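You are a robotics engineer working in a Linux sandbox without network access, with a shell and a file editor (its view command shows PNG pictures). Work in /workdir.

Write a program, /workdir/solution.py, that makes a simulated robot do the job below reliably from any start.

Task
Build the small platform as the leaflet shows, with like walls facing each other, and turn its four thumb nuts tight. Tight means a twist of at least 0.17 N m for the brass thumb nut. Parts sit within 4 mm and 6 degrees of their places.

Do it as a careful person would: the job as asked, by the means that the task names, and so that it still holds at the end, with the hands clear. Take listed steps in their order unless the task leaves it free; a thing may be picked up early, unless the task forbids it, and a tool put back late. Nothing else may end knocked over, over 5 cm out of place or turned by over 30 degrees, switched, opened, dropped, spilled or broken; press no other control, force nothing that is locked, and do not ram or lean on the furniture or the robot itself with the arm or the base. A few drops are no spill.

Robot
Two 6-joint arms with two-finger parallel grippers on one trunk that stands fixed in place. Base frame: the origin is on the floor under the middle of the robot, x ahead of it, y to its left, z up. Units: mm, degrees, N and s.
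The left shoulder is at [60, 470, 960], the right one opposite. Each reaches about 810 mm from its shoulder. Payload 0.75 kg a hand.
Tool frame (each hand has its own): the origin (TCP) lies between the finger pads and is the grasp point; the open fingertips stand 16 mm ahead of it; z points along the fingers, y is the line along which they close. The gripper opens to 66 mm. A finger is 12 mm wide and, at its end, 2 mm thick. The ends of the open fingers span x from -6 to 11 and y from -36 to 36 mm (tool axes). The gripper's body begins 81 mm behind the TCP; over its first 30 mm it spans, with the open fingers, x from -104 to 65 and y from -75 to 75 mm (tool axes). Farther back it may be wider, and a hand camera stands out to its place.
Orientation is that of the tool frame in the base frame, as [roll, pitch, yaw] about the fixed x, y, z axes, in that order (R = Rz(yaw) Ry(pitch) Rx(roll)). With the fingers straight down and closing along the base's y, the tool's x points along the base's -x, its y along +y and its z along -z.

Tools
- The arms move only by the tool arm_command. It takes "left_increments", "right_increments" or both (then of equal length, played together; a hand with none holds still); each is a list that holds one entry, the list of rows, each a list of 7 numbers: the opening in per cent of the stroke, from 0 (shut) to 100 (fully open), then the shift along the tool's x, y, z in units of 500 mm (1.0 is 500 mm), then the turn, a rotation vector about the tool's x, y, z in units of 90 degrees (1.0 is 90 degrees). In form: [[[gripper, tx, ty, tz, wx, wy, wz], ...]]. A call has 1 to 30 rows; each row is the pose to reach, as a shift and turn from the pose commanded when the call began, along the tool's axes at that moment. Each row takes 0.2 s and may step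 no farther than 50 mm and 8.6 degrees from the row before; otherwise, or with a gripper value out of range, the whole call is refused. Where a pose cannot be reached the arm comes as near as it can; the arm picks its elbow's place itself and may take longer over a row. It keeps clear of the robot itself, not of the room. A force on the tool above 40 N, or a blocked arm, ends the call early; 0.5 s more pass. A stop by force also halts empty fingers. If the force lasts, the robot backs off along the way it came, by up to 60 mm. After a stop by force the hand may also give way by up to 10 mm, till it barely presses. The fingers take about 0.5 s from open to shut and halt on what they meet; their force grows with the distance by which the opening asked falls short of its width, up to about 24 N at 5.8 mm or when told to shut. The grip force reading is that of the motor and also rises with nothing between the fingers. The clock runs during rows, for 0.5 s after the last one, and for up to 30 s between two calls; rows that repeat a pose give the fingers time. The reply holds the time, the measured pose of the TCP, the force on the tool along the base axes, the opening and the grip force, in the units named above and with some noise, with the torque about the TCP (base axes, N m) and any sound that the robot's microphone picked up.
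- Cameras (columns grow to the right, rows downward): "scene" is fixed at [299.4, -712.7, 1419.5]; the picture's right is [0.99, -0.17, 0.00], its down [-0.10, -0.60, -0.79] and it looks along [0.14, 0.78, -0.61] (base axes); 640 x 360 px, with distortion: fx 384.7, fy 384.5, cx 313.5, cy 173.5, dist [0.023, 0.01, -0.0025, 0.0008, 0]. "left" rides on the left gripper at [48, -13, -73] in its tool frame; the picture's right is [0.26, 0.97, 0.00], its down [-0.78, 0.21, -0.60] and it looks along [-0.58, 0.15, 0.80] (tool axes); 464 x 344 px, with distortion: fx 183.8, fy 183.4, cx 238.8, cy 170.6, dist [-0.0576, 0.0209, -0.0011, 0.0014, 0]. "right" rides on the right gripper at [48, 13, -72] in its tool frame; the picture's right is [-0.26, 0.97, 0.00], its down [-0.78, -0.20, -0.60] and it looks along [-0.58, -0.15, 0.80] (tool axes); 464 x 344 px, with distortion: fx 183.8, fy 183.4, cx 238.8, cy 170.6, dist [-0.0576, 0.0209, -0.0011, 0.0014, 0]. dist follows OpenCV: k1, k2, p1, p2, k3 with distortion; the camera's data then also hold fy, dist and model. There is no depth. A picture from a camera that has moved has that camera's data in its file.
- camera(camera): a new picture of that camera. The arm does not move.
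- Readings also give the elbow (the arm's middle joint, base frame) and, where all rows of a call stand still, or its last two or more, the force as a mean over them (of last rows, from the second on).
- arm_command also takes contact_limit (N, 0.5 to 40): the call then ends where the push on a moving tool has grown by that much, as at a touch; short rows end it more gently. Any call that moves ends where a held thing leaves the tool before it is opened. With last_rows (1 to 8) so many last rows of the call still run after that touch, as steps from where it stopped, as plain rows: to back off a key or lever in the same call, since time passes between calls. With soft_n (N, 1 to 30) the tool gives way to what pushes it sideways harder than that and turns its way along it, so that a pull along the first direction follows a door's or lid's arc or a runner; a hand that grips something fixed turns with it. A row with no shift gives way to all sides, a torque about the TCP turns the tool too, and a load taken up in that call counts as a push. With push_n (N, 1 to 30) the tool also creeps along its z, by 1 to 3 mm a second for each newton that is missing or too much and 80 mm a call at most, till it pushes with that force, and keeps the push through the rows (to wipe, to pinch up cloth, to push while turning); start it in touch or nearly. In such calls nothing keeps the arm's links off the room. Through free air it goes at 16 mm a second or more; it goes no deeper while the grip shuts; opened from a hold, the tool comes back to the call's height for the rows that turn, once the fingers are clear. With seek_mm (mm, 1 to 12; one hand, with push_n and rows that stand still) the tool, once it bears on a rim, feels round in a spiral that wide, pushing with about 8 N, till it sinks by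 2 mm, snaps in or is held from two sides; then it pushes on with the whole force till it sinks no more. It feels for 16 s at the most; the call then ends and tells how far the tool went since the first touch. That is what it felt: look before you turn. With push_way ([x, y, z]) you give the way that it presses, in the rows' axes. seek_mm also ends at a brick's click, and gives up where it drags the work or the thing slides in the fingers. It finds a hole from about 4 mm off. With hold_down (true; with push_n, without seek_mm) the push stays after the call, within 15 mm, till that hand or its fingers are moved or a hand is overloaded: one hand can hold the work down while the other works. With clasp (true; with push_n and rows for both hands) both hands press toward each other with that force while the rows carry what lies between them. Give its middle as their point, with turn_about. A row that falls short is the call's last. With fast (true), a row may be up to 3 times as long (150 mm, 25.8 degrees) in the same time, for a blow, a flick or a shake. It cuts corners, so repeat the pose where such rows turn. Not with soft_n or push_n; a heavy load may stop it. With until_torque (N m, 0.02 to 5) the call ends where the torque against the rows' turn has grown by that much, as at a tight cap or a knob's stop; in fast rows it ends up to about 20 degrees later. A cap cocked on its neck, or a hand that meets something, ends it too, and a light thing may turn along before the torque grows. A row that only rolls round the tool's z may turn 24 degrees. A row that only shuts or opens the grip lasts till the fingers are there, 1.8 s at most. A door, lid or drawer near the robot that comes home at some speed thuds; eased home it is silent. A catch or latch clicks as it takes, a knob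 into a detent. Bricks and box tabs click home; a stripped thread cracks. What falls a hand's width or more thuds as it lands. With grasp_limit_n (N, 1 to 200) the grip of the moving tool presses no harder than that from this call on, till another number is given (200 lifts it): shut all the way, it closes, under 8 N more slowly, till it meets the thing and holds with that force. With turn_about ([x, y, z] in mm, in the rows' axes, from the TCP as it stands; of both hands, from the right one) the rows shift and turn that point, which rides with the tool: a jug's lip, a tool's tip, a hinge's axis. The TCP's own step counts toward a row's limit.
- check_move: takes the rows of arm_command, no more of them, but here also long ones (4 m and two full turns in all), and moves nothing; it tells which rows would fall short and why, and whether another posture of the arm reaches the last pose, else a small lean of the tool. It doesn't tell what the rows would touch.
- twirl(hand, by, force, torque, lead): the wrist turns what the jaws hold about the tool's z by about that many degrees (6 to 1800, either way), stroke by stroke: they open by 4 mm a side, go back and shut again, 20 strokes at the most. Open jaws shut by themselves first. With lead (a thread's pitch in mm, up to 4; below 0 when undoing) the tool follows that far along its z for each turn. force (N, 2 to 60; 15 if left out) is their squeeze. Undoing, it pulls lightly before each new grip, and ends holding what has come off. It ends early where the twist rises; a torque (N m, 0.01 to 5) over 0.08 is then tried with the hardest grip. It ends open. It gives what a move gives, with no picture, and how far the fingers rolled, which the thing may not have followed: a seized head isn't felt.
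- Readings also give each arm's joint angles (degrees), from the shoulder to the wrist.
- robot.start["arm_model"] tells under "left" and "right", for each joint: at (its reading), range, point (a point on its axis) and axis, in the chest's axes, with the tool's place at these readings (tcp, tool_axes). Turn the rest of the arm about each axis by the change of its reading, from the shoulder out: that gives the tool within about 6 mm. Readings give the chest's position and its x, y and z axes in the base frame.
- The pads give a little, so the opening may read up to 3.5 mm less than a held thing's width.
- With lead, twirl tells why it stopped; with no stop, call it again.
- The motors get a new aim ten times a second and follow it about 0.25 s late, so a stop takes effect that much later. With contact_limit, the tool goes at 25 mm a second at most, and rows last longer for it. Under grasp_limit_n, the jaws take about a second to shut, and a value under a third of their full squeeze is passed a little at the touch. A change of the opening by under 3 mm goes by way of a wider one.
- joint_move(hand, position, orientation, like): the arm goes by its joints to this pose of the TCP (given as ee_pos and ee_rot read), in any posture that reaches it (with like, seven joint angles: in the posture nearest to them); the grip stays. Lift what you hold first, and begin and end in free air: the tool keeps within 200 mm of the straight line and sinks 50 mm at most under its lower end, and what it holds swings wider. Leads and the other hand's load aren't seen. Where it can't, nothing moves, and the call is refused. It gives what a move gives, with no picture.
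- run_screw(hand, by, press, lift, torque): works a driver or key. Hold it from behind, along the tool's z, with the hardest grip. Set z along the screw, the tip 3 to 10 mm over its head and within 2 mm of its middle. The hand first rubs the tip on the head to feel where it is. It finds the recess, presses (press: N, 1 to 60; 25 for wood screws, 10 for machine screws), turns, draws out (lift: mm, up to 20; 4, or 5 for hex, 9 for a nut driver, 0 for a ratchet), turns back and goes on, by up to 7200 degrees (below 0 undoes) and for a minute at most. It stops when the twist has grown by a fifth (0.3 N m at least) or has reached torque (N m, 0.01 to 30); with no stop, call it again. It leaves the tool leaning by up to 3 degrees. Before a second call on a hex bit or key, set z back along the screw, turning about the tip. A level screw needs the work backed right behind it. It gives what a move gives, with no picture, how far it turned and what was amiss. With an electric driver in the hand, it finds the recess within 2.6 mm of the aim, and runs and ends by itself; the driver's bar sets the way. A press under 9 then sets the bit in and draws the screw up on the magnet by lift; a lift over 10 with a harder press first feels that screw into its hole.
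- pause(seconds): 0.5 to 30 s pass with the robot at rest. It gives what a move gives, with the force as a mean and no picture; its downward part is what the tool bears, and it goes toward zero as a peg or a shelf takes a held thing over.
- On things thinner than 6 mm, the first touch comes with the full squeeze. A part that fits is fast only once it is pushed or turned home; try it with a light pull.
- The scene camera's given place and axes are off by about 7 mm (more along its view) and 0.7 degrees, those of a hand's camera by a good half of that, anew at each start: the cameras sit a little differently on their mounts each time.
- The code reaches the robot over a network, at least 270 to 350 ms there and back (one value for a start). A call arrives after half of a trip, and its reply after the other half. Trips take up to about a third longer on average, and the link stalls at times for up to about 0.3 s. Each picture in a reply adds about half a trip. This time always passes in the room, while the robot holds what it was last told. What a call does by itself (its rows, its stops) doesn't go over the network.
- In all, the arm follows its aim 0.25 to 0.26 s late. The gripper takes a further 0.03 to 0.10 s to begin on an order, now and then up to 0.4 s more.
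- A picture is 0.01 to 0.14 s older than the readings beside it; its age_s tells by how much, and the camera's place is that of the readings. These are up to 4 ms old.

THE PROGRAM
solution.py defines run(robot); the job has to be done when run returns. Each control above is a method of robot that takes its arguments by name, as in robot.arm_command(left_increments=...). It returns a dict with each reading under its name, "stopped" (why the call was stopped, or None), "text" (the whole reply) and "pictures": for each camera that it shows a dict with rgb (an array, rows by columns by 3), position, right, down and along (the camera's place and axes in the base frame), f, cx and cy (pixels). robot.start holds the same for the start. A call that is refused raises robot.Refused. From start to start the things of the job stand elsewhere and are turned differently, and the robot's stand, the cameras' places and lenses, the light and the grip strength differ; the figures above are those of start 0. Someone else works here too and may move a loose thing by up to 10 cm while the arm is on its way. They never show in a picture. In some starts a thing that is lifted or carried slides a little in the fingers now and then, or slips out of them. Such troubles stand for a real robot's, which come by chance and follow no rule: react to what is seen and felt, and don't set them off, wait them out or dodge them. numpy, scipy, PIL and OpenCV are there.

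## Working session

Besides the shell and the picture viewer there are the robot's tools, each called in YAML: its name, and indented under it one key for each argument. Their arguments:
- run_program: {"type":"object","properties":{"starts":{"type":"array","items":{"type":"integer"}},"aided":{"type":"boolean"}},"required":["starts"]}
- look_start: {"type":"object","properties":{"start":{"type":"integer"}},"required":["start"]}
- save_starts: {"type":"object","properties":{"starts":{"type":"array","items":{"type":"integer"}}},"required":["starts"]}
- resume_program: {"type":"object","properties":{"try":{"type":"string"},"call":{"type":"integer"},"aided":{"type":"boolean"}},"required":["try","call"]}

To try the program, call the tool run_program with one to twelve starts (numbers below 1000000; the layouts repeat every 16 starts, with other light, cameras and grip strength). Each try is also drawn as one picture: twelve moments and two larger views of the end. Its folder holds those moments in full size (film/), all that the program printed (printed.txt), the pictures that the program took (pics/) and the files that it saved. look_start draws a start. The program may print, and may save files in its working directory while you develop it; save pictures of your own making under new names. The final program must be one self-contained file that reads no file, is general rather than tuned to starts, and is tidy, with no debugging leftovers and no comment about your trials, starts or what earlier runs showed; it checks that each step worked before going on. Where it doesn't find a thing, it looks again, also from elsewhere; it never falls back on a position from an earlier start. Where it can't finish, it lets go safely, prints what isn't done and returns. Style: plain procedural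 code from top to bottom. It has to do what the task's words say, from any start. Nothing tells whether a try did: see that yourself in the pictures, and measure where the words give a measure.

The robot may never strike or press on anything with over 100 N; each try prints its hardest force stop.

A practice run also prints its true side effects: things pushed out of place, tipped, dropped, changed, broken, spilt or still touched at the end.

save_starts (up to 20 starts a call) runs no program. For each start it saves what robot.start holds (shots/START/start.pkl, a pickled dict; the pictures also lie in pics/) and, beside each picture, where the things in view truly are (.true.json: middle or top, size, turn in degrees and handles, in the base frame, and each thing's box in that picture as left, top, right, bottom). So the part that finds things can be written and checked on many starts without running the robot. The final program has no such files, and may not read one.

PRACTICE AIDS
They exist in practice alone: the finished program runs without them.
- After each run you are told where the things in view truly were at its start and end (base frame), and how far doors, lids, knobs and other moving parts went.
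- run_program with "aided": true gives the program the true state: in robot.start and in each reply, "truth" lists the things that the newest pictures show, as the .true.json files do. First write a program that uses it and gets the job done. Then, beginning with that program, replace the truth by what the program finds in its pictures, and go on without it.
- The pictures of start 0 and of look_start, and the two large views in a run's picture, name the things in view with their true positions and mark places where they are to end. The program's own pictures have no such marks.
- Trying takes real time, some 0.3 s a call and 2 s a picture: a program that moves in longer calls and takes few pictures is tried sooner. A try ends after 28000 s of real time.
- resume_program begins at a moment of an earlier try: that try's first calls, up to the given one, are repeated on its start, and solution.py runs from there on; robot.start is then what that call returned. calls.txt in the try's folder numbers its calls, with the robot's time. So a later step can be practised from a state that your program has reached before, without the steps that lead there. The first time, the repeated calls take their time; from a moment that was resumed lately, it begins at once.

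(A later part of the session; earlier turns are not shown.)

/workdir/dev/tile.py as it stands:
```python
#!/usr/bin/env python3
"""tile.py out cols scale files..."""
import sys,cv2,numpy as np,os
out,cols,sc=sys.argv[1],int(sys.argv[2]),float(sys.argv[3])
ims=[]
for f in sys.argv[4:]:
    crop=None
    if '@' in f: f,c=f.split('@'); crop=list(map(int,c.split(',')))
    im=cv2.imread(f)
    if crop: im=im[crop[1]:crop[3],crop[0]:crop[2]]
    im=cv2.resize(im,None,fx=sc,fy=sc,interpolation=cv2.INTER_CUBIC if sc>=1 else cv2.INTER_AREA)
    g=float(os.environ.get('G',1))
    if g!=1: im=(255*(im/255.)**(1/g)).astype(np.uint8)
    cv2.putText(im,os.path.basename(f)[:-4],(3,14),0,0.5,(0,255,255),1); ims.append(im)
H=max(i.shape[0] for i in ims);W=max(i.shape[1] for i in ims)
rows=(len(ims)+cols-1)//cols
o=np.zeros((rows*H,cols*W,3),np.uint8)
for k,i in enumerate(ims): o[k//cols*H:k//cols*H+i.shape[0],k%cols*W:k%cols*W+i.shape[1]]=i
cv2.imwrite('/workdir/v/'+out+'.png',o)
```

```bash
cd /workdir; cat src/p7_seating.py src/p8_plan.py
```

```text
# ---------------------------------------------------------------- watching the assembly

def solid(world):
    return all_but(world, *of_kind(world, "rod"))


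def seated(world, *kinds):
    return [thing for thing in world["things"] if thing["seat"] is not None and thing["kind"] in kinds]


def assembly(world):
    """The base with all that is seated on it, as one thing."""
    edges = [moved_edges(part["edges"], part["seat"]) for part in seated(world, *SEATS)]
    return new_thing("base", world["base"]["T"], edges=np.vstack([EDGES["base"]] + edges))


def nearest_free_arm(world, point):
    return min(world["arms"], key=lambda arm: np.linalg.norm(point - arm["shoulder"]) + 1000 * bool(arm["held"]))


def locate_base(world, arm):
    """Measures where the assembly stands, seeking wider if it is not where it was; returns the pictures."""
    shots = []
    for views, reach, yaw_range in ((CLOSE_VIEWS[1:4], 9, 5), ([], 36, 20), (CLOSE_VIEWS[::5], 130, 45)):
        shots += look_at(world, arm, world["base"]["T"][:3, 3] + Z * 60, views)
        whole = assembly(world)
        pin_down(shots, whole, reach, yaw_range * DEG, solid(world))
        before = world["base"]["T"]
        put_base(world, whole["T"])
        support = refine(shots, whole, [2, 2, 0, 0, 0, DEG], (1.5, 1.0, 0.7), solid(world))
        log("locate", arm["name"], len(shots), round(support, 2), P(whole["T"]), "moved", P(inverse(before) @ whole["T"]), true_place(whole))
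        if support > 0.55:
            put_base(world, whole["T"])
            return shots
        for shot in shots: snap(shot, [whole], solid(world))
        put_base(world, before)
    raise Trouble("the base is not to be seen")


def sight_base(world, shot):
    """Corrects the base's pose from a close picture, as far as that shows it."""
    whole = assembly(world)
    count = len(seen_edges(shot, whole, solid(world))[0])
    support = refine([shot], whole, [1, 1, 0, 0, 0, 0.4 * DEG], (2, 1.2, 0.8), solid(world))
    log("  base", count, round(support, 2), P(inverse(world["base"]["T"]) @ whole["T"]))
    snap(shot, [whole], solid(world))
    if count > 60 and support < 0.35:
        raise Trouble("the base is not where it was")
    if count > 60 and support > 0.5:
        put_base(world, whole["T"])


def inspect(world, arm, parts):
    """Looks whether these parts sit in their seats; one that does not counts as loose again."""
    shots = locate_base(world, arm)
    for part in parts:
        seat, others = part["T"], [other for other in solid(world) if other is not part]
        search(shots, part, [Z * 0], lattice((0, 0, 11), 1) + Z * 10, others)
        support = refine(shots, part, [1, 1, 1, 0, 0, 0], (1.5, 1.0, 0.7), others)
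        off = (part["T"] - seat)[:3, 3]
        log("inspect", part["kind"], round(support, 2), off, true_place(part))
        if support < 0.45 or np.linalg.norm(off) > 3:
            for shot in shots: snap(shot, [part], others)
            part["seat"] = None
            raise Trouble(f"a {part['kind']} does not sit in its place")
        part["T"] = seat


# ---------------------------------------------------------------- seating a part

def find_entry(world, arm, seat):
    """Lowers the part onto rod or slots and feels about until it sinks in."""
    entry = ENTRY[arm["held"]["kind"]]
    for probe in [Z * 0] * 2 + [turn(Z, k * 144 * DEG) @ X * 2.2 for k in range(5)]:
        travel(world, arm, raised(arm, holding(arm, world["base"]["T"] @ seat), entry + 25))
        shot = take_shot(arm)
        check_grip(world, arm, shot)
        sight_base(world, shot)
        mouth = shifted(world["base"]["T"] @ seat, Z * entry + probe)
        if not reachable(arm, holding(arm, mouth, 4)):
            break
        move(arm, holding(arm, mouth, 6), 6)
        nudge_to(arm, holding(arm, mouth, 4), 1.3)
        move(arm, holding(arm, mouth, -4), 2)
        log("  touch", miss(arm, holding(arm, mouth)), arm["force"])
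        for radius in (1.8, 3.0):
            if height_over(arm, mouth) > -2.2:
                wiggle(arm, holding(arm, mouth, -4.5), radius)
                log("  wiggle", miss(arm, holding(arm, mouth)), arm["force"])
        if height_over(arm, mouth) < -1.5:
            move(arm, holding(arm, mouth, -7), 2)
            check_grip(world, arm, take_shot(arm))
            log("  in", height_over(arm, mouth), arm["force"])
            if height_over(arm, mouth) < -3.5:
                return
    raise Trouble(f"the {arm['held']['kind']} does not go in")


def seat_part(world, arm, seat):
    """Seats the part in the hand. If it does not go, the other hand looks where the base is."""
    part = arm["held"]
    for tries_left in (2, 1, 0):
        try:
            find_entry(world, arm, seat)
            push_home(world, arm, world["base"]["T"] @ seat)
            break
        except Trouble as trouble:
            log("TROUBLE in seat", trouble)
            if not (tries_left and has_hold(arm)):
                raise
            locate_base(world, nearest_free_arm(world, part["T"][:3, 3]))
    part["seat"] = seat
    let_go(arm)
    put_base(world, world["base"]["T"])
    inspect(world, arm, [part])

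# ---------------------------------------------------------------- which part goes where, by which arm

TRACK_MARGIN = 22.0


def free_seats(world, kind, seats=None):
    taken = [part["seat"][:2, 3] for part in seated(world, kind)]
    return [seat for seat in seats or SEATS[kind] if all(np.linalg.norm(seat[:2, 3] - place) > 5 for place in taken)]


def distance_in_plan(points, thing):
    """How far points are from a thing, seen from above."""
    away = (points - middle_of(thing)) * [1, 1, 0] @ thing["T"][:3, :3]
    return np.linalg.norm(np.maximum(abs(away) - np.array(thing["size"]) * [1, 1, 0.5], 0), axis=-1)


def in_the_way(part, track):
    return any(distance_in_plan(apply(part["T"], box_corners(part)), ghost).min() < TRACK_MARGIN for ghost in track)


def match(world, parts, seats, track=()):
    """Pairs parts with seats, easiest first. Each pair names the arms that serve its seat and, if one of them
    can also pick the part up, how."""
    if not (parts and seats):
        return []
    ends = [[ways_to_seat(world, arm, parts[0], seat) for arm in world["arms"]] for seat in seats]
    table = []
    for part in parts:
        picks = [{} if in_the_way(part, track) else ways_to_pick(world, arm, part) for arm in world["arms"]]
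        table.append([])
        for seat_ends in ends:
            users = [arm for arm, end in zip(world["arms"], seat_ends) if end]
            remoteness = min([np.linalg.norm(middle_of(part) - arm["shoulder"]) for arm in users] + [2000])
            options = [{"cost": IMPOSSIBLE + (remoteness / 200) ** 2, "arm": None}]
            for arm, start, end in zip(world["arms"], picks, seat_ends):
                options += [{"cost": start[n][0] + 2 * end[n][0], "arm": arm, "from": start[n][1], "grasp": n,
                             "seat": inverse(world["base"]["T"]) @ end[n][1]} for n in start if n in end]
            table[-1].append(dict(min(options, key=lambda option: option["cost"]), part=part, users=users))
    rows, columns = linear_sum_assignment([[pair["cost"] for pair in row] for row in table])
    return sorted((table[row][column] for row, column in zip(rows, columns)), key=lambda pair: pair["cost"])


def plan_shift(world, part, users, track):
    """A way to set a part down upright where one of the users has it within easy reach; None if there is none."""
    spots = GRID[::5, 35:-35:5].reshape(-1, 3)
    room = np.min([distance_in_plan(spots, thing) for thing in all_but(world, part) + list(track)]
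                  + [spots[:, 0] - np.interp(spots[:, 1], GRID[0, :, 1], world["near edge"]),
                     np.interp(spots[:, 1], GRID[0, :, 1], world["far edge"]) - spots[:, 0]], 0)
    moved = np.linalg.norm((spots - middle_of(part))[:, :2], axis=1)
    reach = np.min([np.linalg.norm((spots - arm["shoulder"])[:, :2], axis=1) for arm in users], 0)
    costs = np.maximum(abs(reach - 430) - 110, 0) / 8 + 4 * ramp(room, 85, 40) + moved / 200
    options = []
    for arm in world["arms"]:
        picks = ways_to_pick(world, arm, part)
        span = np.linalg.norm((spots - arm["shoulder"])[:, :2], axis=1)
        limit = max([WRIST_REACH - 10 + HAND * abs(GRASPS[part["kind"]][n]["T"][0, 2]) for n in picks] + [0])
        usable = np.flatnonzero((room > 40) & (span < limit) & ((moved > 40) | (lean_of(part["T"]) > 1)))
        for k in usable[np.argsort((costs + 5 * ramp(span, 560, 760))[usable])[:12]]:
            spot = flat(*spots[k, :2], heading_to(arm, spots[k]))
            options += [(costs[k] + picks[n][0] + cost, arm, picks[n][1], n, T)
                        for n, (cost, T) in ways(world, arm, part, spot, picks, 25).items()]
    return min(options, key=lambda option: option[0])[1:] if options else None


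def shift_one(world, pairs, track=()):
    """Brings the part of one of these pairs nearer to an arm that serves its seat; tells whether it did."""
    for pair in pairs:
        part = pair["part"]
        plan = part.get("shifts", 0) < 4 and plan_shift(world, part, pair["users"] or world["arms"], track)
        if plan:
            arm, start, number, end = plan
            part["shifts"] = part.get("shifts", 0) + 1
            pick(world, arm, part, start, number)
            put_down(world, arm, end)
            return True
    return False


def hindrances(world, track):
    """Pairs whose part lies in the base's track, or could not be seated from where it is once the platform stands
    at the track's end."""
    here = world["base"]["T"]
    put_base(world, track[-1]["T"])
    pairs = match(world, loose(world, "post"), free_seats(world, "post"), track[1:])
    world["things"].append(new_thing("platform", track[-1]["T"]))
    pairs += match(world, loose(world, "nut"), free_seats(world, "nut"), track[1:])
    world["things"].pop()
    put_base(world, here)
    return [pair for pair in pairs if not pair["arm"]]


# ---------------------------------------------------------------- drawing the base within reach
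# Places on the table are complex numbers here.

TRAIL = 76.0  # the base's friction resists turning as if it all acted this far from the middle


def in_plan(points):
    return points[..., 0] + 1j * points[..., 1]


def wrist_places(world, kind, seats):
    """Arm, cost and place of the wrist, relative to the base, for each way to bring a part over one of these seats.
    Panels and plate must be seated with the grasp by which they are picked up."""
    grasps = [(arm, number) for arm in world["arms"] for number in range(len(GRASPS[kind]))]
    if kind in ("panel", "plate"):
        picks = {arm["name"]: [ways_to_pick(world, arm, part) for part in loose(world, kind)] for arm in world["arms"]}
        grasps = [(arm, n) for arm, n in grasps if all(n in numbers for numbers in picks[arm["name"]])] or grasps
    return [[(arm, GRASPS[kind][n]["cost"], apply(same @ GRASPS[kind][n]["T"], -Z * HAND) + Z * (ENTRY[kind] + 8))
             for same in alike(kind, seat)[:TURNS_ALIKE[kind]] for arm, n in grasps if GRASPS[kind][n]["seats"]]
            for seat in seats]


def demands(world):
    """The wrist places for each thing that is still to be done on the base."""
    wanted = [places for kind in ("post", "panel") for places in wrist_places(world, kind, free_seats(world, kind))]
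    if loose(world, "plate"):
        wanted += 2 * [sum(wrist_places(world, "plate", [SEATS["plate"][pair] for pair in white_pairs(world)]), [])]
    rods = free_seats(world, "nut") + [nut["seat"] for nut in seated(world, "nut") if not nut.get("twist")]
    return wanted + [[(arm, 0, seat[:3, 3] + Z * (FINGERTIP + HAND)) for arm in world["arms"]] for seat in rods]


def awkwardness(wanted, centres, yaws):
    """How much the hands would have to tilt and stretch with the base at each of these places."""
    total, turns = 0, np.exp(1j * yaws)
    for places in wanted:
        costs = []
        for arm, cost, wrist in places:
            away = centres + in_plan(wrist) * turns - in_plan(arm["shoulder"])
            span = np.hypot(abs(away), TABLE + wrist[2] - arm["shoulder"][2])
            costs.append(cost + np.interp(span, [560, 588, WRIST_REACH, 1400], [0, 1, 12, 112]))
        total = total + np.min(costs, 0)
    return total


def white_pairs(world):
    """Which of the two pairs of facing sides may take the white walls."""
    for panel in seated(world, "panel"):
        return [int((abs(panel["seat"][0, 3]) > 30) == (panel["colour"] == "white"))]
    return [0, 1]


def trail(base, corner, legs):
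    """Step by step, the rod's places and the base's places and turns while the rod is led along two legs."""
    yaw = np.full(legs.shape[1], yaw_of(base["T"]))
    rod = in_plan(base["T"][:3, 3]) + corner * np.exp(1j * yaw)
    rods, yaws = [rod], [yaw]
    for step in np.repeat(legs / 8, 8, axis=0):
        lever = corner * np.exp(1j * yaws[-1])
        yaws.append(yaws[-1] + (lever.conj() * step).imag / (abs(corner) ** 2 + TRAIL ** 2))
        rods.append(rods[-1] + step)
    return np.array(rods), np.array(rods) - corner * np.exp(1j * np.array(yaws)), np.array(yaws)


def pull_costs(world, wanted, movable, corner, legs):
    rods, centres, yaws = trail(world["base"], corner, legs)
    pushed = np.sum(np.maximum(-(np.diff(rods, axis=0).conj() * (rods - centres)[1:]).real, 0), 0) / abs(corner)
    doubt = 2 * DEG + 0.08 * np.sum(abs(np.diff(yaws, axis=0)), 0) + pushed * 0.1 * DEG
    costs = np.mean([awkwardness(wanted, rods[-1] - corner * np.exp(1j * yaw), yaw)
                     for yaw in (yaws[-1] - doubt, yaws[-1] + doubt)], 0)
    span = np.min([abs(rods - in_plan(arm["shoulder"])).max(0) for arm in world["arms"]], 0)
    costs += abs(legs).sum(0) / 150 + pushed / 30 + 2 * ramp(span, 580, 680) + 1000 * (span > 700)
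    for thing in world["things"]:
        if thing["seat"] is None and thing is not world["base"]:
            outline = np.unique(np.round(in_plan(apply(thing["T"], surface_points(thing, 25)))))
            local = (outline - centres[..., None]) * np.exp(-1j * yaws)[..., None]
            room = np.maximum(abs(local.real), abs(local.imag)).min(2) - SIZE["base"][0]
            if any(thing is other for other in movable):
                costs += 1.5 * (room.min(0) < TRACK_MARGIN)
            else:
                costs += 3 * ramp(room[1:].min(0), 35, 5) + 1000 * (room.min(0) < min(room[0, 0] - 1, 6))
    corners = centres[..., None] + in_plan(CORNERS * SIZE["base"]) * np.exp(1j * yaws)[..., None]
    overhang = (np.interp(corners.imag, GRID[0, :, 1], world["near edge"]) - corners.real).max((0, 2))
    behind = (corners.real - np.interp(corners.imag, GRID[0, :, 1], world["far edge"])).max(2)
    return costs + np.maximum(overhang + 5, 0) ** 2 / 150 + 1000 * (behind.max(0) > max(behind[0, 0] + 3, -20))


def plan_pull(world):
    """The rod's way and the base's track for the best pull on a rod; no way if none is worth the trouble."""
    base, wanted, chance = world["base"], demands(world), np.random.default_rng(0)
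    movable = [part for part in loose(world, "post") + loose(world, "nut")
               if part.get("shifts", 0) < 4 and any(ways_to_pick(world, arm, part) for arm in world["arms"])]
    least = awkwardness(wanted, in_plan(base["T"][:3, 3]), yaw_of(base["T"])) - (5 if seated(world, "post") else 2.5)
    log("awkward", round(least, 1))
    way, track = [], [new_thing("base", base["T"])]
    for corner in in_plan(CORNERS * ROD_AT) if least > 0 else []:
        legs = np.zeros((2, 40))
        for spread in (90, 40, 20, 10, 5):
            scatter = in_plan(chance.normal(size=(2, 1200, 2))) * chance.uniform(0, 1.5 * spread, 1200)
            legs = np.hstack([legs, np.repeat(legs, 30, axis=1) + scatter])
            costs = pull_costs(world, wanted, movable, corner, legs)
            legs = legs[:, np.argsort(costs)[:40]]
        if costs.min() < least:
            rods, centres, yaws = (values[:, 0] for values in trail(base, corner, legs[:, :1]))
            least, way = costs.min(), [np.array([rod.real, rod.imag, TABLE + ROD_TOP - 5]) for rod in rods[::8]]
            track = [new_thing("base", flat(centre.real, centre.imag, yaw)) for centre, yaw in zip(centres, yaws)]
    if way: log("pull plan", round(least, 1), np.array(way)[:, :2].round().tolist(), P(track[-1]["T"]))
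    return way, track


def pull(world, way, goal):
    """Takes a rod by its tip and draws the base along."""
    def span(arm, point):
        return np.linalg.norm(point - arm["shoulder"])

    arm = min(world["arms"], key=lambda each: max(span(each, point) for point in way))
    farthest = max(way, key=lambda point: span(arm, point))
    poses = [shifted(hand_on(arm, farthest, [3, 0, 12]), point - farthest) for point in way]
    rod = apply(inverse(world["base"]["T"]), way[0])
    arm["opening"] = 44
    travel(world, arm, raised(arm, poses[0], 45))
    sight_base(world, take_shot(arm))
    poses[0] = shifted(poses[0], apply(world["base"]["T"], rod) - way[0])
    move(arm, shifted(poses[0], Z * 3), 6)
    nudge_to(arm, poses[0], 1.5)
    open_to(arm, 0)
    log("pull", arm["name"], round(lean_of(poses[0]) / DEG), "gap", arm["gap"])
    for T in poses[1:]:
        if arm["gap"] < 1:
            raise Trouble("the rod is not between the fingers")
        move(arm, T, 6)
        log("  leg", miss(arm, T), arm["gap"], arm["force"])
    put_base(world, shifted(goal, miss(arm, poses[-1]) * [1, 1, 0]))
    open_to(arm, 44)
    move(arm, raised(arm, tool_at(arm), 45), 10)
    locate_base(world, arm)
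```

```bash
cd /workdir; cat src/p9_job.py dev/dbg.py dev/lib.py dev/lg.sh dev/ed.py dev/build.sh dev/resume.sh
```

```text
# ---------------------------------------------------------------- turning the nuts

TIGHT, WELL_TIGHT = 0.17, 0.23
ROLL_LIMIT = 158 * DEG


def roll_and_feel(arm, angle):
    """Rolls the hand clockwise, seen from above, and returns the torque against it."""
    roll_by(arm, angle)
    return -arm["torque"] @ forward(arm["shoulder"], arm["q"])[:3, 2]


def grip_nut(arm, nut, roll, ahead):
    """Rolls the open hand back and shuts it on the nut, that far ahead of the roll axis; returns the nut's height
    over the plate."""
    roll_by(arm, roll - arm["aim"][5])
    shot = take_shot(arm)
    search([shot], nut, [Z * 0], lattice((4, 4, 1), 1), [])
    support = refine([shot], nut, [1.5, 1.5, 1.5, 0, 0, 0], (2, 1.2, 0.8), [])
    height = nut["T"][2, 3] - TABLE - PLATE_TOP
    log("  nut", round(support, 2), nut["T"][:3, 3], true_place(nut), round(lean_of(tool_at(arm)) / DEG, 1))
    if support < 0.5:
        snap(shot, [nut], [])
        raise Trouble("the nut is not where it was")
    tips = np.r_[nut["T"][:2, 3], TABLE + PLATE_TOP + np.clip(height + 2, 4.5, 8)]
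    nudge_to(arm, hand_on(arm, tips, [ahead, 0, FINGERTIP], roll + arm["offsets"][5]), 1.6)
    open_to(arm, 0)
    if arm["gap"] < 20:
        raise Trouble("the nut is not between the fingers")
    return height


def run_down(arm, nut, drag):
    """Spins the nut down in long strokes, the last ones by steps, until it bears on the plate."""
    for _ in range(16):
        if grip_nut(arm, nut, -ROLL_LIMIT, 1) > 2.6:
            twist = roll_and_feel(arm, ROLL_LIMIT - arm["aim"][5]) - drag
            log("  spin", round(twist, 2), arm["gap"], arm["force"])
        else:
            twist = 0
            while twist < 0.11 and arm["aim"][5] < ROLL_LIMIT - 10 * DEG:
                twist = roll_and_feel(arm, 17 * DEG) - drag
                log("  step", round(twist, 2), arm["gap"], arm["force"])
        open_to(arm, 36)
        if twist >= 0.11:
            return
    raise Trouble("a nut does not run down")


def tighten(world, nut):
    """Runs a nut down and tightens it in short strokes, in which the fingers stay on it even when they slip."""
    arm = nearest_free_arm(world, nut["T"][:3, 3])
    over = hand_on(arm, middle_of(nut), [1, 0, 12])
    arm["opening"] = 44
    travel(world, arm, raised(arm, over, 45))
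    sight_base(world, take_shot(arm))
    drag = np.mean([roll_and_feel(arm, 6 * DEG) for _ in range(8)])
    log("tighten", arm["name"], "drag", drag)
    move(arm, hand_on(arm, middle_of(nut), [1, 0, 13], tool_roll(arm)), 6)
    run_down(arm, nut, drag)
    peaks = []
    while sum(peak > WELL_TIGHT for peak in peaks) < 2 and sum(peak > 0.14 for peak in peaks) < 7 and len(peaks) < 30:
        height = grip_nut(arm, nut, (-20 + 11 * len(peaks) % 30) * DEG, 3)
        twists = [roll_and_feel(arm, 5 * DEG) - drag for _ in range(7)]
        log("  twists", np.array(twists), arm["gap"], arm["force"])
        peaks.append(np.mean(sorted(twists)[-2:]))
        open_to(arm, 36)
    move(arm, raised(arm, tool_at(arm), 50), 10)
    nut["seat"] = shifted(nut["seat"], Z * (PLATE_TOP - nut["seat"][2, 3]))
    if height > 2.5 or sorted(peaks)[-2] < TIGHT + 0.01:
        raise Trouble("a nut does not come tight")
    nut["twist"] = sorted(peaks)[-2]
    inspect(world, arm, [nut])


def tool_roll(arm):
    return arm["q"][5] + arm["offsets"][5]


# ---------------------------------------------------------------- the job

STEPS = [("post", None), ("panel", "white"), ("panel", "black"), ("plate", None), ("nut", None)]


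def open_seats(world, kind, colour):
    """The seats that a step has yet to fill. The plate's windows line up along the white walls, so these go to the
    pair of sides that suits the plate."""
    if kind not in ("panel", "plate"):
        return free_seats(world, kind)
    places, T = wrist_places(world, "plate", SEATS["plate"]), world["base"]["T"]
    white = min(white_pairs(world), key=lambda each: awkwardness([places[each]], in_plan(T[:3, 3]), yaw_of(T)))
    pair = white if colour == "white" else 1 - white
    return free_seats(world, kind, [SEATS["plate"][white]] if kind == "plate" else SEATS["panel"][2 * pair:2 * pair + 2])


def advance(world):
    """Does the next piece of work; tells whether there was any left."""
    steps = [(kind, colour) for kind, colour in STEPS if open_seats(world, kind, colour)]
    slack = [nut for nut in seated(world, "nut") if not nut.get("twist")]
    if not (steps or slack):
        return False
    way, track = plan_pull(world)
    if shift_one(world, hindrances(world, track), track):
        return True
    if way:
        pull(world, way, track[-1]["T"])
    elif steps:
        kind, colour = steps[0]
        parts = [part for part in loose(world, kind) if part.get("colour") == colour]
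        pairs = match(world, parts, open_seats(world, kind, colour))
        log("plan", kind, [round(pair["cost"], 1) for pair in pairs])
        if not (pairs and pairs[0]["arm"]):
            raise Trouble(f"no {kind} is to be had for the next step")
        pick(world, pairs[0]["arm"], pairs[0]["part"], pairs[0]["from"], pairs[0]["grasp"])
        seat_part(world, pairs[0]["arm"], pairs[0]["seat"])
    else:
        tighten(world, slack[0])
    return True


def free_hands(world):
    """Sets back what a hand still holds, forgets what it has lost, and takes both hands clear."""
    for arm in world["arms"]:
        if has_hold(arm):
            put_down(world, arm, arm["held"]["home"])
        world["things"], arm["held"] = all_but(world, arm["held"]), None
        open_to(arm, max(arm["gap"], 40))
        park(world, arm)


def look_again(world):
    """Checks where everything is, and seeks what is no longer there."""
    shots = locate_base(world, nearest_free_arm(world, world["base"]["T"][:3, 3]))
    for arm in world["arms"]:
        shots += look_over(world, arm, OVERVIEW)
    for part in [part for kind in SEATS for part in loose(world, kind)]:
        support = pin_down(shots, part, 12, 0 if part["kind"] == "nut" else 12 * DEG, world["things"])
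        log("again", part["kind"], round(support, 2), P(part["T"]))
        if support < FAIR_FIT and part["kind"] != "panel":
            world["things"] = all_but(world, part)
    take_stock(world, shots, [SECOND_OVERVIEW])


def main(robot):
    world = {"arms": [new_arm(robot, name) for name in ("left", "right")], "things": [],
             "far edge": np.full(GRID.shape[1], GRID[-1, 0, 0])}
    for arm in world["arms"]:
        relax(arm)
    survey(world)
    work(robot, world)


def work(robot, world):
    troubled = False
    for _ in range(6):
        try:
            if troubled:
                free_hands(world)
                look_again(world)
            checkpoint(world, "go")
            while advance(world):
                checkpoint(world, "go")
            break
        except (Trouble, robot.Refused) as trouble:
            log("TROUBLE", trouble)
            print(f"{trouble}; looking again")
            troubled = True
    free_hands(world)
    print("twists", [round(nut.get("twist", 0), 2) for nut in seated(world, "nut")])
# ---- dev hooks
import pickle, time, traceback, sys
np.set_printoptions(precision=2,suppress=True,linewidth=220)
class Spy:
    def __init__(s,robot):
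        s.r=robot; s.start=robot.start; s.Refused=robot.Refused; s.n=0; s.t=robot.start.get('t',0); s.last={k:v for k,v in robot.start.items() if k not in('pictures','truth')}
        s.f=open('log.pkl','wb'); s.txt=open('log.txt','w'); s.truth=robot.start.get('truth',[]); s.truths=[s.truth]; s.tag=None
    def __getattr__(s,name):
        def f(**kw):
            r=getattr(s.r,name)(**kw); s.n+=1
            if 't' in r: s.t=r['t']; s.last={k:v for k,v in r.items() if k not in('pictures','truth')}
            if name=='camera' and 'truth' in r: s.truth=r['truth']; s.truths.append(s.truth)
            if r.get('stopped'): log('STOPPED',name,r['stopped'])
            for l in r['text'].split('\n'):
                if not l.startswith(('left','right','chest','t:','taken','stops so far')): log('TEXT',l)
            rr=dict(r); rr['pictures']={c:{k:v for k,v in p.items() if k!='rgb'} for c,p in r.get('pictures',{}).items()}
            pickle.dump(dict(n=s.n,name=name,kw=kw,r=rr,tag=s.tag),s.f); s.f.flush()
            return r
        return f
SPY=[]
def log(*a):
    if SPY: print('[%d %.0fs]'%(SPY[0].n,SPY[0].t),*a,file=SPY[0].txt,flush=True)
    else: print(*a)
def P(T): return '%s rv%s'%(T[:3,3].round(1),(to_rotvec(T)/DEG).round(1))
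def draw(shot,things,others=None,sc=2,gam=.7):
    im=(255*(shot['rgb'][...,::-1]/255.)**gam).astype(np.uint8)
    im=cv2.resize(im,None,fx=sc,fy=sc,interpolation=cv2.INTER_CUBIC)
    for c in cv2.findContours(shot['free'].astype(np.uint8),cv2.RETR_LIST,cv2.CHAIN_APPROX_SIMPLE)[0]: cv2.polylines(im,[(c*sc).astype(np.int32)],True,(255,100,0))
    for t in things:
        if t['edges'] is None: continue
        p,_=seen_edges(shot,t,things if others is None else others)
        for u in project(shot,apply(t['T'],p)): cv2.circle(im,tuple(int(x) for x in((u+.5)*sc-.5)*16),12 if sc>1.2 else 6,(0,255,0),-1,16,4)
    return im
def run(robot):
    SPY.append(Spy(robot)); t0=time.process_time()
    try: main(SPY[0])
    except Exception:
        log(traceback.format_exc()); print('CRASH',traceback.format_exc().strip().split('\n')[-1])
    log('END cpu %.0f'%(time.process_time()-t0))
def checkpoint(world,name):
    w=dict(world); w['arms']=[{k:v for k,v in a.items() if k!='robot'} for a in world['arms']]
    w['things']=world['things']; pickle.dump(w,open('ck_%04d_%s.pkl'%(SPY[0].n,name),'wb')); log('CHECKPOINT',name)
def restore(robot,blob):
    w=pickle.loads(blob)
    for a in w['arms']: a['robot']=robot
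    for t in w['things']: t['edges']=EDGES.get(t['kind']); t['size']=SIZE.get(t['kind'])
    return w
def new_world_dev(robot):
    world={'arms':[new_arm(robot,n) for n in('left','right')],'things':[],'far edge':np.full(GRID.shape[1],900.)}
    for a in world['arms']: relax(a)
    return world
def snap(shot,things,others):
    if SPY:
        snap.k=getattr(snap,'k',0)+1
        cv2.imwrite('snap_%04d_%03d.jpg'%(SPY[0].n,snap.k),draw(shot,things,[o for o in others if not(len(things)==1 and o is things[0])]))
def truth_of(robot,name):
    robot.camera(camera='scene'); return [(t['centre'],t['yaw'],t['tilt']) for t in robot.truth if name in t['name']]
def resumed(robot):
    w=restore(robot,BLOB); return w
def true_place(thing):
    if not SPY: return ''
    key={'post':'post','panel':'wall','plate':'top plate','nut':'nut','base':'platform base'}[thing['kind']]
    c=[t for t in SPY[0].truth if key in t['name']]
    if not c: return 'T?'
    m=middle_of(thing); t=min(c,key=lambda t:np.linalg.norm(m-t['centre'])); d=m-t['centre']
    return 'T(%.1f %.1f %.1f y%d t%d)'%(d[0],d[1],d[2] if key!='platform base' else 0,t['yaw'],t['tilt'])
import os; os.environ['OPENBLAS_NUM_THREADS']='1'
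import glob,pickle,json,sys,time
for f in sorted(glob.glob('/workdir/src/p[0-9]*.py'))+['/workdir/dev/dbg.py']: exec(compile(open(f).read(),f,'exec'))
def calls(run):
    out=[]
    with open(f'/workdir/runs/{run}/log.pkl','rb') as f:
        while True:
            try: out.append(pickle.load(f))
            except EOFError: break
    pics=sorted((p for p in glob.glob(f'/workdir/runs/{run}/pics/*.png') if '/000_' not in p),key=lambda p:int(os.path.basename(p).split('_')[0]))
    for c,p in zip([c for c in out if c['name']=='camera'],pics): c['file']=p
    return out
class Fake: pass
def load(run):
    cs=calls(run); rb=Fake(); rb.start=cs[0]['r']
    arms={n:new_arm(rb,n) for n in('left','right')}; shots=[]; truth={}
    for c in cs:
        if 't' in c['r']:
            for a in arms.values(): take_readings(a,c['r'])
        if c['name']=='camera':
            cam=c['kw']['camera']
            for t in c['r'].get('truth',[]): truth[t['name'],tuple(t['centre'])]=t
            if cam!='scene':
                s=new_shot(arms[cam],dict(c['r']['pictures'][cam],rgb=cv2.imread(c['file'])[...,::-1].copy())); s['tag']=c['tag']; s['file']=c['file']; shots.append(s)
    return list(arms.values()),shots,list(truth.values())
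def sheet(name,ims,cols=4):
    H=max(i.shape[0] for i in ims);W=max(i.shape[1] for i in ims); rows=(len(ims)+cols-1)//cols
    o=np.zeros((rows*H,cols*W,3),np.uint8)
    for k,i in enumerate(ims): o[k//cols*H:k//cols*H+i.shape[0],k%cols*W:k%cols*W+i.shape[1]]=i if i.ndim==3 else i[...,None]
    cv2.imwrite('/workdir/v/'+name+'.png',o)
def loadcal(st):
    arms,shots,truth=load('010_start%s'%st); cal,B=pickle.load(open(f'/workdir/runs/010_start{st}/cal.pkl','rb'))
    for a,(o,s,m) in zip(arms,cal): a.update(offsets=o,shoulder=s,mount=m)
    for s in shots: place_shot(s); mask_fingers(s)
    return arms,shots,truth,new_thing('base',B)
def show(arms):
    for a in arms:
        n=new_arm(a['robot'],a['name']); print('   ',a['name'],a['offsets']/DEG,a['shoulder']-SHOULDER[a['name']],a['mount'][:3,3]-n['mount'][:3,3],to_rotvec(a['mount']@inverse(n['mount']))/DEG)
def series(run,name):
    """commanded joints, read joints, joint torques per call"""
    side=1 if name=='right' else -1; sh=SHOULDER[name]; C=None; out=[]
    for c in calls(run):
        kw,r=c['kw'],c['r']
        if c['name']=='joint_move' and kw['hand']==name: C=pose(Rotation.from_euler('xyz',kw['orientation'],degrees=True).as_matrix(),kw['position'])
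        elif name+'_increments' in kw and C is not None:
            row=np.array(kw[name+'_increments'][0][-1]); C=C@pose(from_rotvec(row[4:]*90*DEG),row[1:4]*500)
        if 't' not in r or C is None: continue
        q=np.delete(r[name+'_joint angles'],2)*[side,1,1,side,1,side]*DEG; T=forward(sh,q)
        J=np.array([np.r_[(forward(sh,q+e)[:3,3]-T[:3,3])/1000,to_rotvec(forward(sh,q+e)@inverse(T))] for e in np.eye(6)*1e-5])*1e5
        out.append((backward(sh,C)/DEG,q/DEG,J@np.r_[r[name+'_wrist_force'],r[name+'_ft_torque']]))
    return [np.array(v) for v in zip(*out)]
def plot(name,panels,W=1500,H=190):
    ims=[]
    for curves in panels:
        im=np.full((H,W,3),255,np.uint8); lo=min(np.min(c) for c in curves); hi=max(np.max(c) for c in curves)+1e-9
        for c,col in zip(curves,[(255,0,0),(0,0,255),(0,160,0),(0,0,0)]):
            p=np.c_[np.linspace(60,W-5,len(c)),H-8-(np.array(c)-lo)/(hi-lo)*(H-16)]; cv2.polylines(im,[p.astype(np.int32)],False,col,1,16)
        cv2.putText(im,'%.2f'%hi,(2,14),0,.45,(0,0,0)); cv2.putText(im,'%.2f'%lo,(2,H-5),0,.45,(0,0,0)); im[-1]=0; ims.append(im)
    sheet(name,ims,1)
#!/bin/sh
# lg.sh run from to
awk -v a=$2 -v b=$3 '{n=substr($1,2)+0} n>=a && n<=b' /workdir/runs/$1/log.txt | grep -v -E "CHECKPOINT|nudge|awkward${4:+|$4}" | sed 's/np.float64//g; s/  */ /g; s/\[ /[/g; s/ \]/]/g; s/ [0-9]*s\]/]/' | cut -c1-170
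import os; os.chdir('/workdir')
def sub(p,a,b,n=1):
    p=_f(p); s=open(p).read(); assert a in s,(p,a); open(p,'w').write(s.replace(a,b) if n==0 else s.replace(a,b,n))
def cut(p,a,b,new=''):
    p=_f(p); s=open(p).read(); i=s.index(a); j=s.index(b,i) if b else len(s); open(p,'w').write(s[:i]+new+s[j:])
def _f(p):
    import glob
    return glob.glob('src/p%s_*.py'%p)[0] if isinstance(p,int) else p
#!/bin/sh
# build.sh [dev files...]
cd /workdir && cat src/p[0-9]*.py "$@" > solution.py && python3 -c "import ast;ast.parse(open('solution.py').read())" && wc -l solution.py
#!/bin/sh
# resume.sh checkpoint files...
cd /workdir && ck=$1 && shift && python3 -c "
import zlib,base64,sys
print('import zlib,base64\nBLOB=zlib.decompress(base64.b64decode(%r))'%base64.b64encode(zlib.compress(open('$ck','rb').read())))" > dev/blob.py && dev/build.sh dev/dbg.py dev/blob.py "$@"
```

View /workdir/start0/pics/000_scene.png

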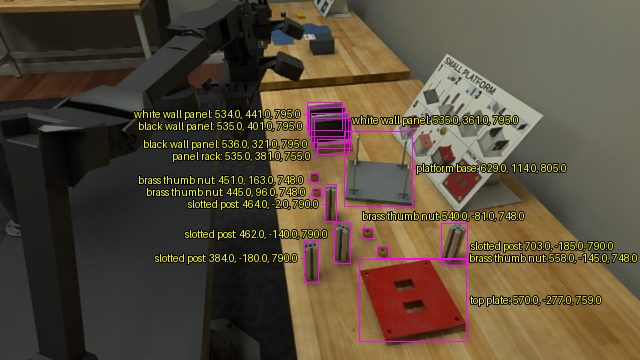

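```bash
cd /workdir; grep -n -E "pick panel|TROUBLE" runs/022_start4/log.txt | head -20 | cut -c1-200; echo; grep -n -E "pick panel|TROUBLE" runs/022_start1/log.txt | head -20| cut -c1-200; echo;  grep -n -E "pick panel|TROUBLE" runs/022_start0/log.txt | head -20| cut -c1-200; ls runs/022_start4 | grep -v -E "snap|ck_"
```

```text
170:[262 587s] pick panel left 0 [531.3 246.  748. ] rv[  0.    0.  -13.9] 0.77 [-8.2 -0.8  0. ] rv[0.  0.  0.5] T(-12.9 1.2 0.5 y-14 t0)
194:[288 658s] TROUBLE in seat the panel does not go all the way down
217:[318 744s] TROUBLE in seat the panel does not go all the way down
232:[340 793s] TROUBLE in seat the panel is not in the fingers as it should be
233:[340 793s] TROUBLE the panel is not in the fingers as it should be
235:[342 799s] TROUBLE the panel is not in the fingers as it should be
237:[344 803s] TROUBLE the panel is not in the fingers as it should be
239:[346 807s] TROUBLE the panel is not in the fingers as it should be
241:[348 811s] TROUBLE the panel is not in the fingers as it should be
243:[350 815s] TROUBLE the panel is not in the fingers as it should be

118:[200 450s] pick panel left 0 [494.1 230.7 748. ] rv[ 0.   0.  -9.7] 0.86 [-8.1 -0.4  0. ] rv[0.  0.  0.4] T(-2.0 -6.2 0.5 y-9 t0)
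170:[255 558s] TROUBLE in seat the left arm was stopped: stopped in row 9 (left hand): the force on the tool passed its limit at 42 N (the readings are from after the stop); the commanded pose is now 
200:[276 616s] TROUBLE in seat the left arm was stopped: stopped in row 8 (left hand): the force on the tool passed its limit at 42 N (the readings are from after the stop); the commanded pose is now 
236:[305 678s] TROUBLE a panel does not sit in its place
271:[342 757s] pick panel left 10 [334.5 133.6 752.9] rv[ 0.   0.  -1.5] 0.37 [ 7.6 -3.7  0. ] rv[ 0.   0.  -5.9] T(12.9 13.7 -13.6 y-99 t90)
272:[342 757s] TROUBLE the panel is not where it was
307:[379 834s] pick panel left 10 [349.2 125.4 752.9] rv[  0.    0.  -16.9] 0.59 [ 2. -7.  0.] rv[0.  0.  7.5] T(20.0 2.1 -13.6 y-99 t90)
317:[385 843s] TROUBLE the panel is not in the fingers as it should be
351:[422 919s] pick panel left 0 [507.  309.9 748. ] rv[ 0.   0.  -9.4] 0.93 [-0.6 -0.1  0. ] rv[0.  0.  0.2] T(6.4 -7.1 0.5 y-9 t0)
394:[448 980s] TROUBLE in seat the panel does not go all the way down
436:[477 1057s] TROUBLE in seat the panel does not go all the way down
484:[509 1148s] TROUBLE in seat the panel does not go all the way down
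485:[509 1148s] TROUBLE the panel does not go all the way down
512:[525 1192s] TROUBLE the panel does not go all the way down
539:[541 1234s] TROUBLE the panel does not go all the way down

170:[256 609s] TROUBLE in seat the post does not go all the way down
195:[289 693s] TROUBLE in seat the post does not go all the way down
220:[322 783s] TROUBLE in seat the post does not go all the way down
221:[322 783s] TROUBLE the post does not go all the way down
275:[402 952s] TROUBLE in seat the post does not go all the way down
300:[435 1042s] TROUBLE in seat the post does not go all the way down
322:[465 1123s] TROUBLE in seat the post does not go all the way down
323:[465 1123s] TROUBLE the post does not go all the way down
378:[546 1294s] TROUBLE in seat the post does not go all the way down
402:[578 1378s] TROUBLE in seat the post does not go all the way down
430:[614 1467s] TROUBLE in seat the post does not go all the way down
431:[614 1467s] TROUBLE the post does not go all the way down
483:[692 1635s] TROUBLE in seat the post does not go all the way down
511:[728 1730s] TROUBLE in seat the post does not go all the way down
537:[768 1829s] TROUBLE a post does not sit in its place
571:[831 1968s] pick panel left 0 [530.6 361.8 748. ] rv[0.  0.  1.2] 0.93 [-1.2 -0.5  0. ] rv[ 0.  0. -0.] T(-5.6 0.3 0.5 y1 t0)
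591:[858 2024s] pick panel left 0 [529.4 441.2 748. ] rv[0.  0.  0.9] 0.91 [-1.2  0.3  0. ] rv[0.  0.  0.3] T(-5.9 0.5 0.5 y1 t0)
612:[881 2092s] TROUBLE in seat the panel does not go all the way down
633:[909 2176s] TROUBLE in seat the panel does not go all the way down
652:[935 2257s] TROUBLE in seat the panel does not go all the way down
calls.txt
film
film.png
log.pkl
log.txt
pics
printed.txt
solution.py
```

```bash
cd /workdir; ls runs/022_start4/snap_02[6-9]* runs/022_start1/snap_02[0-5]* | tr '\n' ' '; dev/lg.sh 022_start1 199 256; python3 dev/tile.py a 2 0.75 runs/022_start4/snap_0262* runs/022_start1/snap_0200* $(ls runs/022_start4/snap_026[3-9]* | head -1) $(ls runs/022_start4/snap_027* | head -1)
```

```text
runs/022_start1/snap_0200_031.jpg runs/022_start1/snap_0205_032.jpg runs/022_start1/snap_0207_033.jpg runs/022_start1/snap_0207_034.jpg runs/022_start1/snap_0218_035.jpg runs/022_start1/snap_0218_036.jpg runs/022_start1/snap_0227_037.jpg runs/022_start1/snap_0229_038.jpg runs/022_start1/snap_0229_039.jpg runs/022_start1/snap_0238_040.jpg runs/022_start1/snap_0240_041.jpg runs/022_start1/snap_0240_042.jpg runs/022_start1/snap_0249_043.jpg runs/022_start4/snap_0262_046.jpg runs/022_start4/snap_0267_047.jpg runs/022_start4/snap_0269_048.jpg runs/022_start4/snap_0269_049.jpg runs/022_start4/snap_0278_050.jpg runs/022_start4/snap_0298_051.jpg runs/022_start4/snap_0298_052.jpg [200] pick panel left 0 [494.1 230.7 748.] rv[0. 0. -9.7] 0.86 [-8.1 -0.4 0.] rv[0. 0. 0.4] T(-2.0 -6.2 0.5 y-9 t0)
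[203] shut 4.1 [0.28 -0.55 -0.43]
[205] grip 0.68 [-0.2 -1.5 4.8] rv[-0.6 -0.9 -0.] gap 4.1 T(0.7 -6.5 8.9 y-9 t0)
[207] grip 0.76 [-1. -0.1 1.] rv[-0.2 -2.5 0.7] gap 4.1 T(2.2 -5.9 6.7 y-5 t1)
[207] base 266 0.88 [0.2 -0.4 0.] rv[0. 0. -0.]
[214] touch [-5.79 -5.2 1.85] [-4.9 0.9 11.7]
[215] wiggle [-1.43 -4.46 0.69] [1.2 -4. 2.4]
[216] wiggle [-1.25 -4.47 -1.26] [1.7 -4.7 1.]
[218] grip 0.71 [1.5 0.2 -0.1] rv[0.1 -1.8 -1.2] gap 4.1 T(-5.6 -5.2 5.4 y-5 t8)
[218] base 262 0.89 [-0.5 -0.1 0.] rv[0. 0. 0.1]
[225] touch [-0.23 -2.46 -2.25] [0.3 -0.8 6.5]
[227] grip 0.85 [1.6 0.6 -0.1] rv[0.3 -0.4 0.7] gap 4.1 T(-9.1 -3.9 5.2 y-6 t10)
[227] in -2.2422483745145882 [-1.4 -0.8 8.8]
[229] grip 0.73 [-2.1 -0.2 1.4] rv[-0. -1.3 -1.] gap 4.1 T(-6.6 -4.9 3.9 y-6 t9)
[229] base 273 0.9 [-0.1 -0. 0.] rv[0. 0. -0.]
[236] touch [-0.62 -2.79 -2.43] [-0.3 -0.8 5.6]
[238] grip 0.87 [1.6 0.5 -0.1] rv[0.1 -1.4 1.] gap 4.1 T(-7.3 -4.7 3.3 y-6 t10)
[238] in -3.1701276087983388 [-1.6 -0.8 8.1]
[240] grip 0.72 [-2.5 -0.3 1.4] rv[-0.2 -2.3 -0.6] gap 4.1 T(-3.6 -4.7 2.4 y-5 t8)
[240] base 315 0.91 [0.1 -0. 0.] rv[0. 0. -0.]
[247] touch [-1.01 -2.66 -3.84] [-0.2 -1.9 1.5]
[249] grip 0.88 [-2.2 0.7 -0.7] rv[0.1 -1.1 0.7] gap 4.1 T(-1.5 -4.7 2.1 y-6 t9)
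[249] in -5.429856439423702 [-0.1 -2.5 6.6]
[250] down 56 [-15.93 -8.66 63.96] [-8.7 1.5 13.2]
[251] wiggle [-13.52 -8.46 64.66] [-3.3 -2.9 4.1]
[252] down 30 [-18.25 -14.59 55.23] [-11.9 4.1 34.5]
[253] wiggle [-15.32 -8.89 54.79] [-4.9 -3.6 3.4]
[254] STOPPED arm_command stopped in row 9 (left hand): the force on the tool passed its limit at 42 N (the readings are from after the stop); the commanded pose is now t
[254] TEXT stops so far: 1, the hardest at 42 N
[254] TEXT stopped in row 9 (left hand): the force on the tool passed its limit at 42 N (the readings are from after the stop); the commanded pose is now the measured one
[255] TEXT stops so far: 1, the hardest at 42 N
[255] TROUBLE in seat the left arm was stopped: stopped in row 9 (left hand): the force on the tool passed its limit at 42 N (the readings are from after the stop); the c
[256] TEXT stops so far: 1, the hardest at 42 N
```

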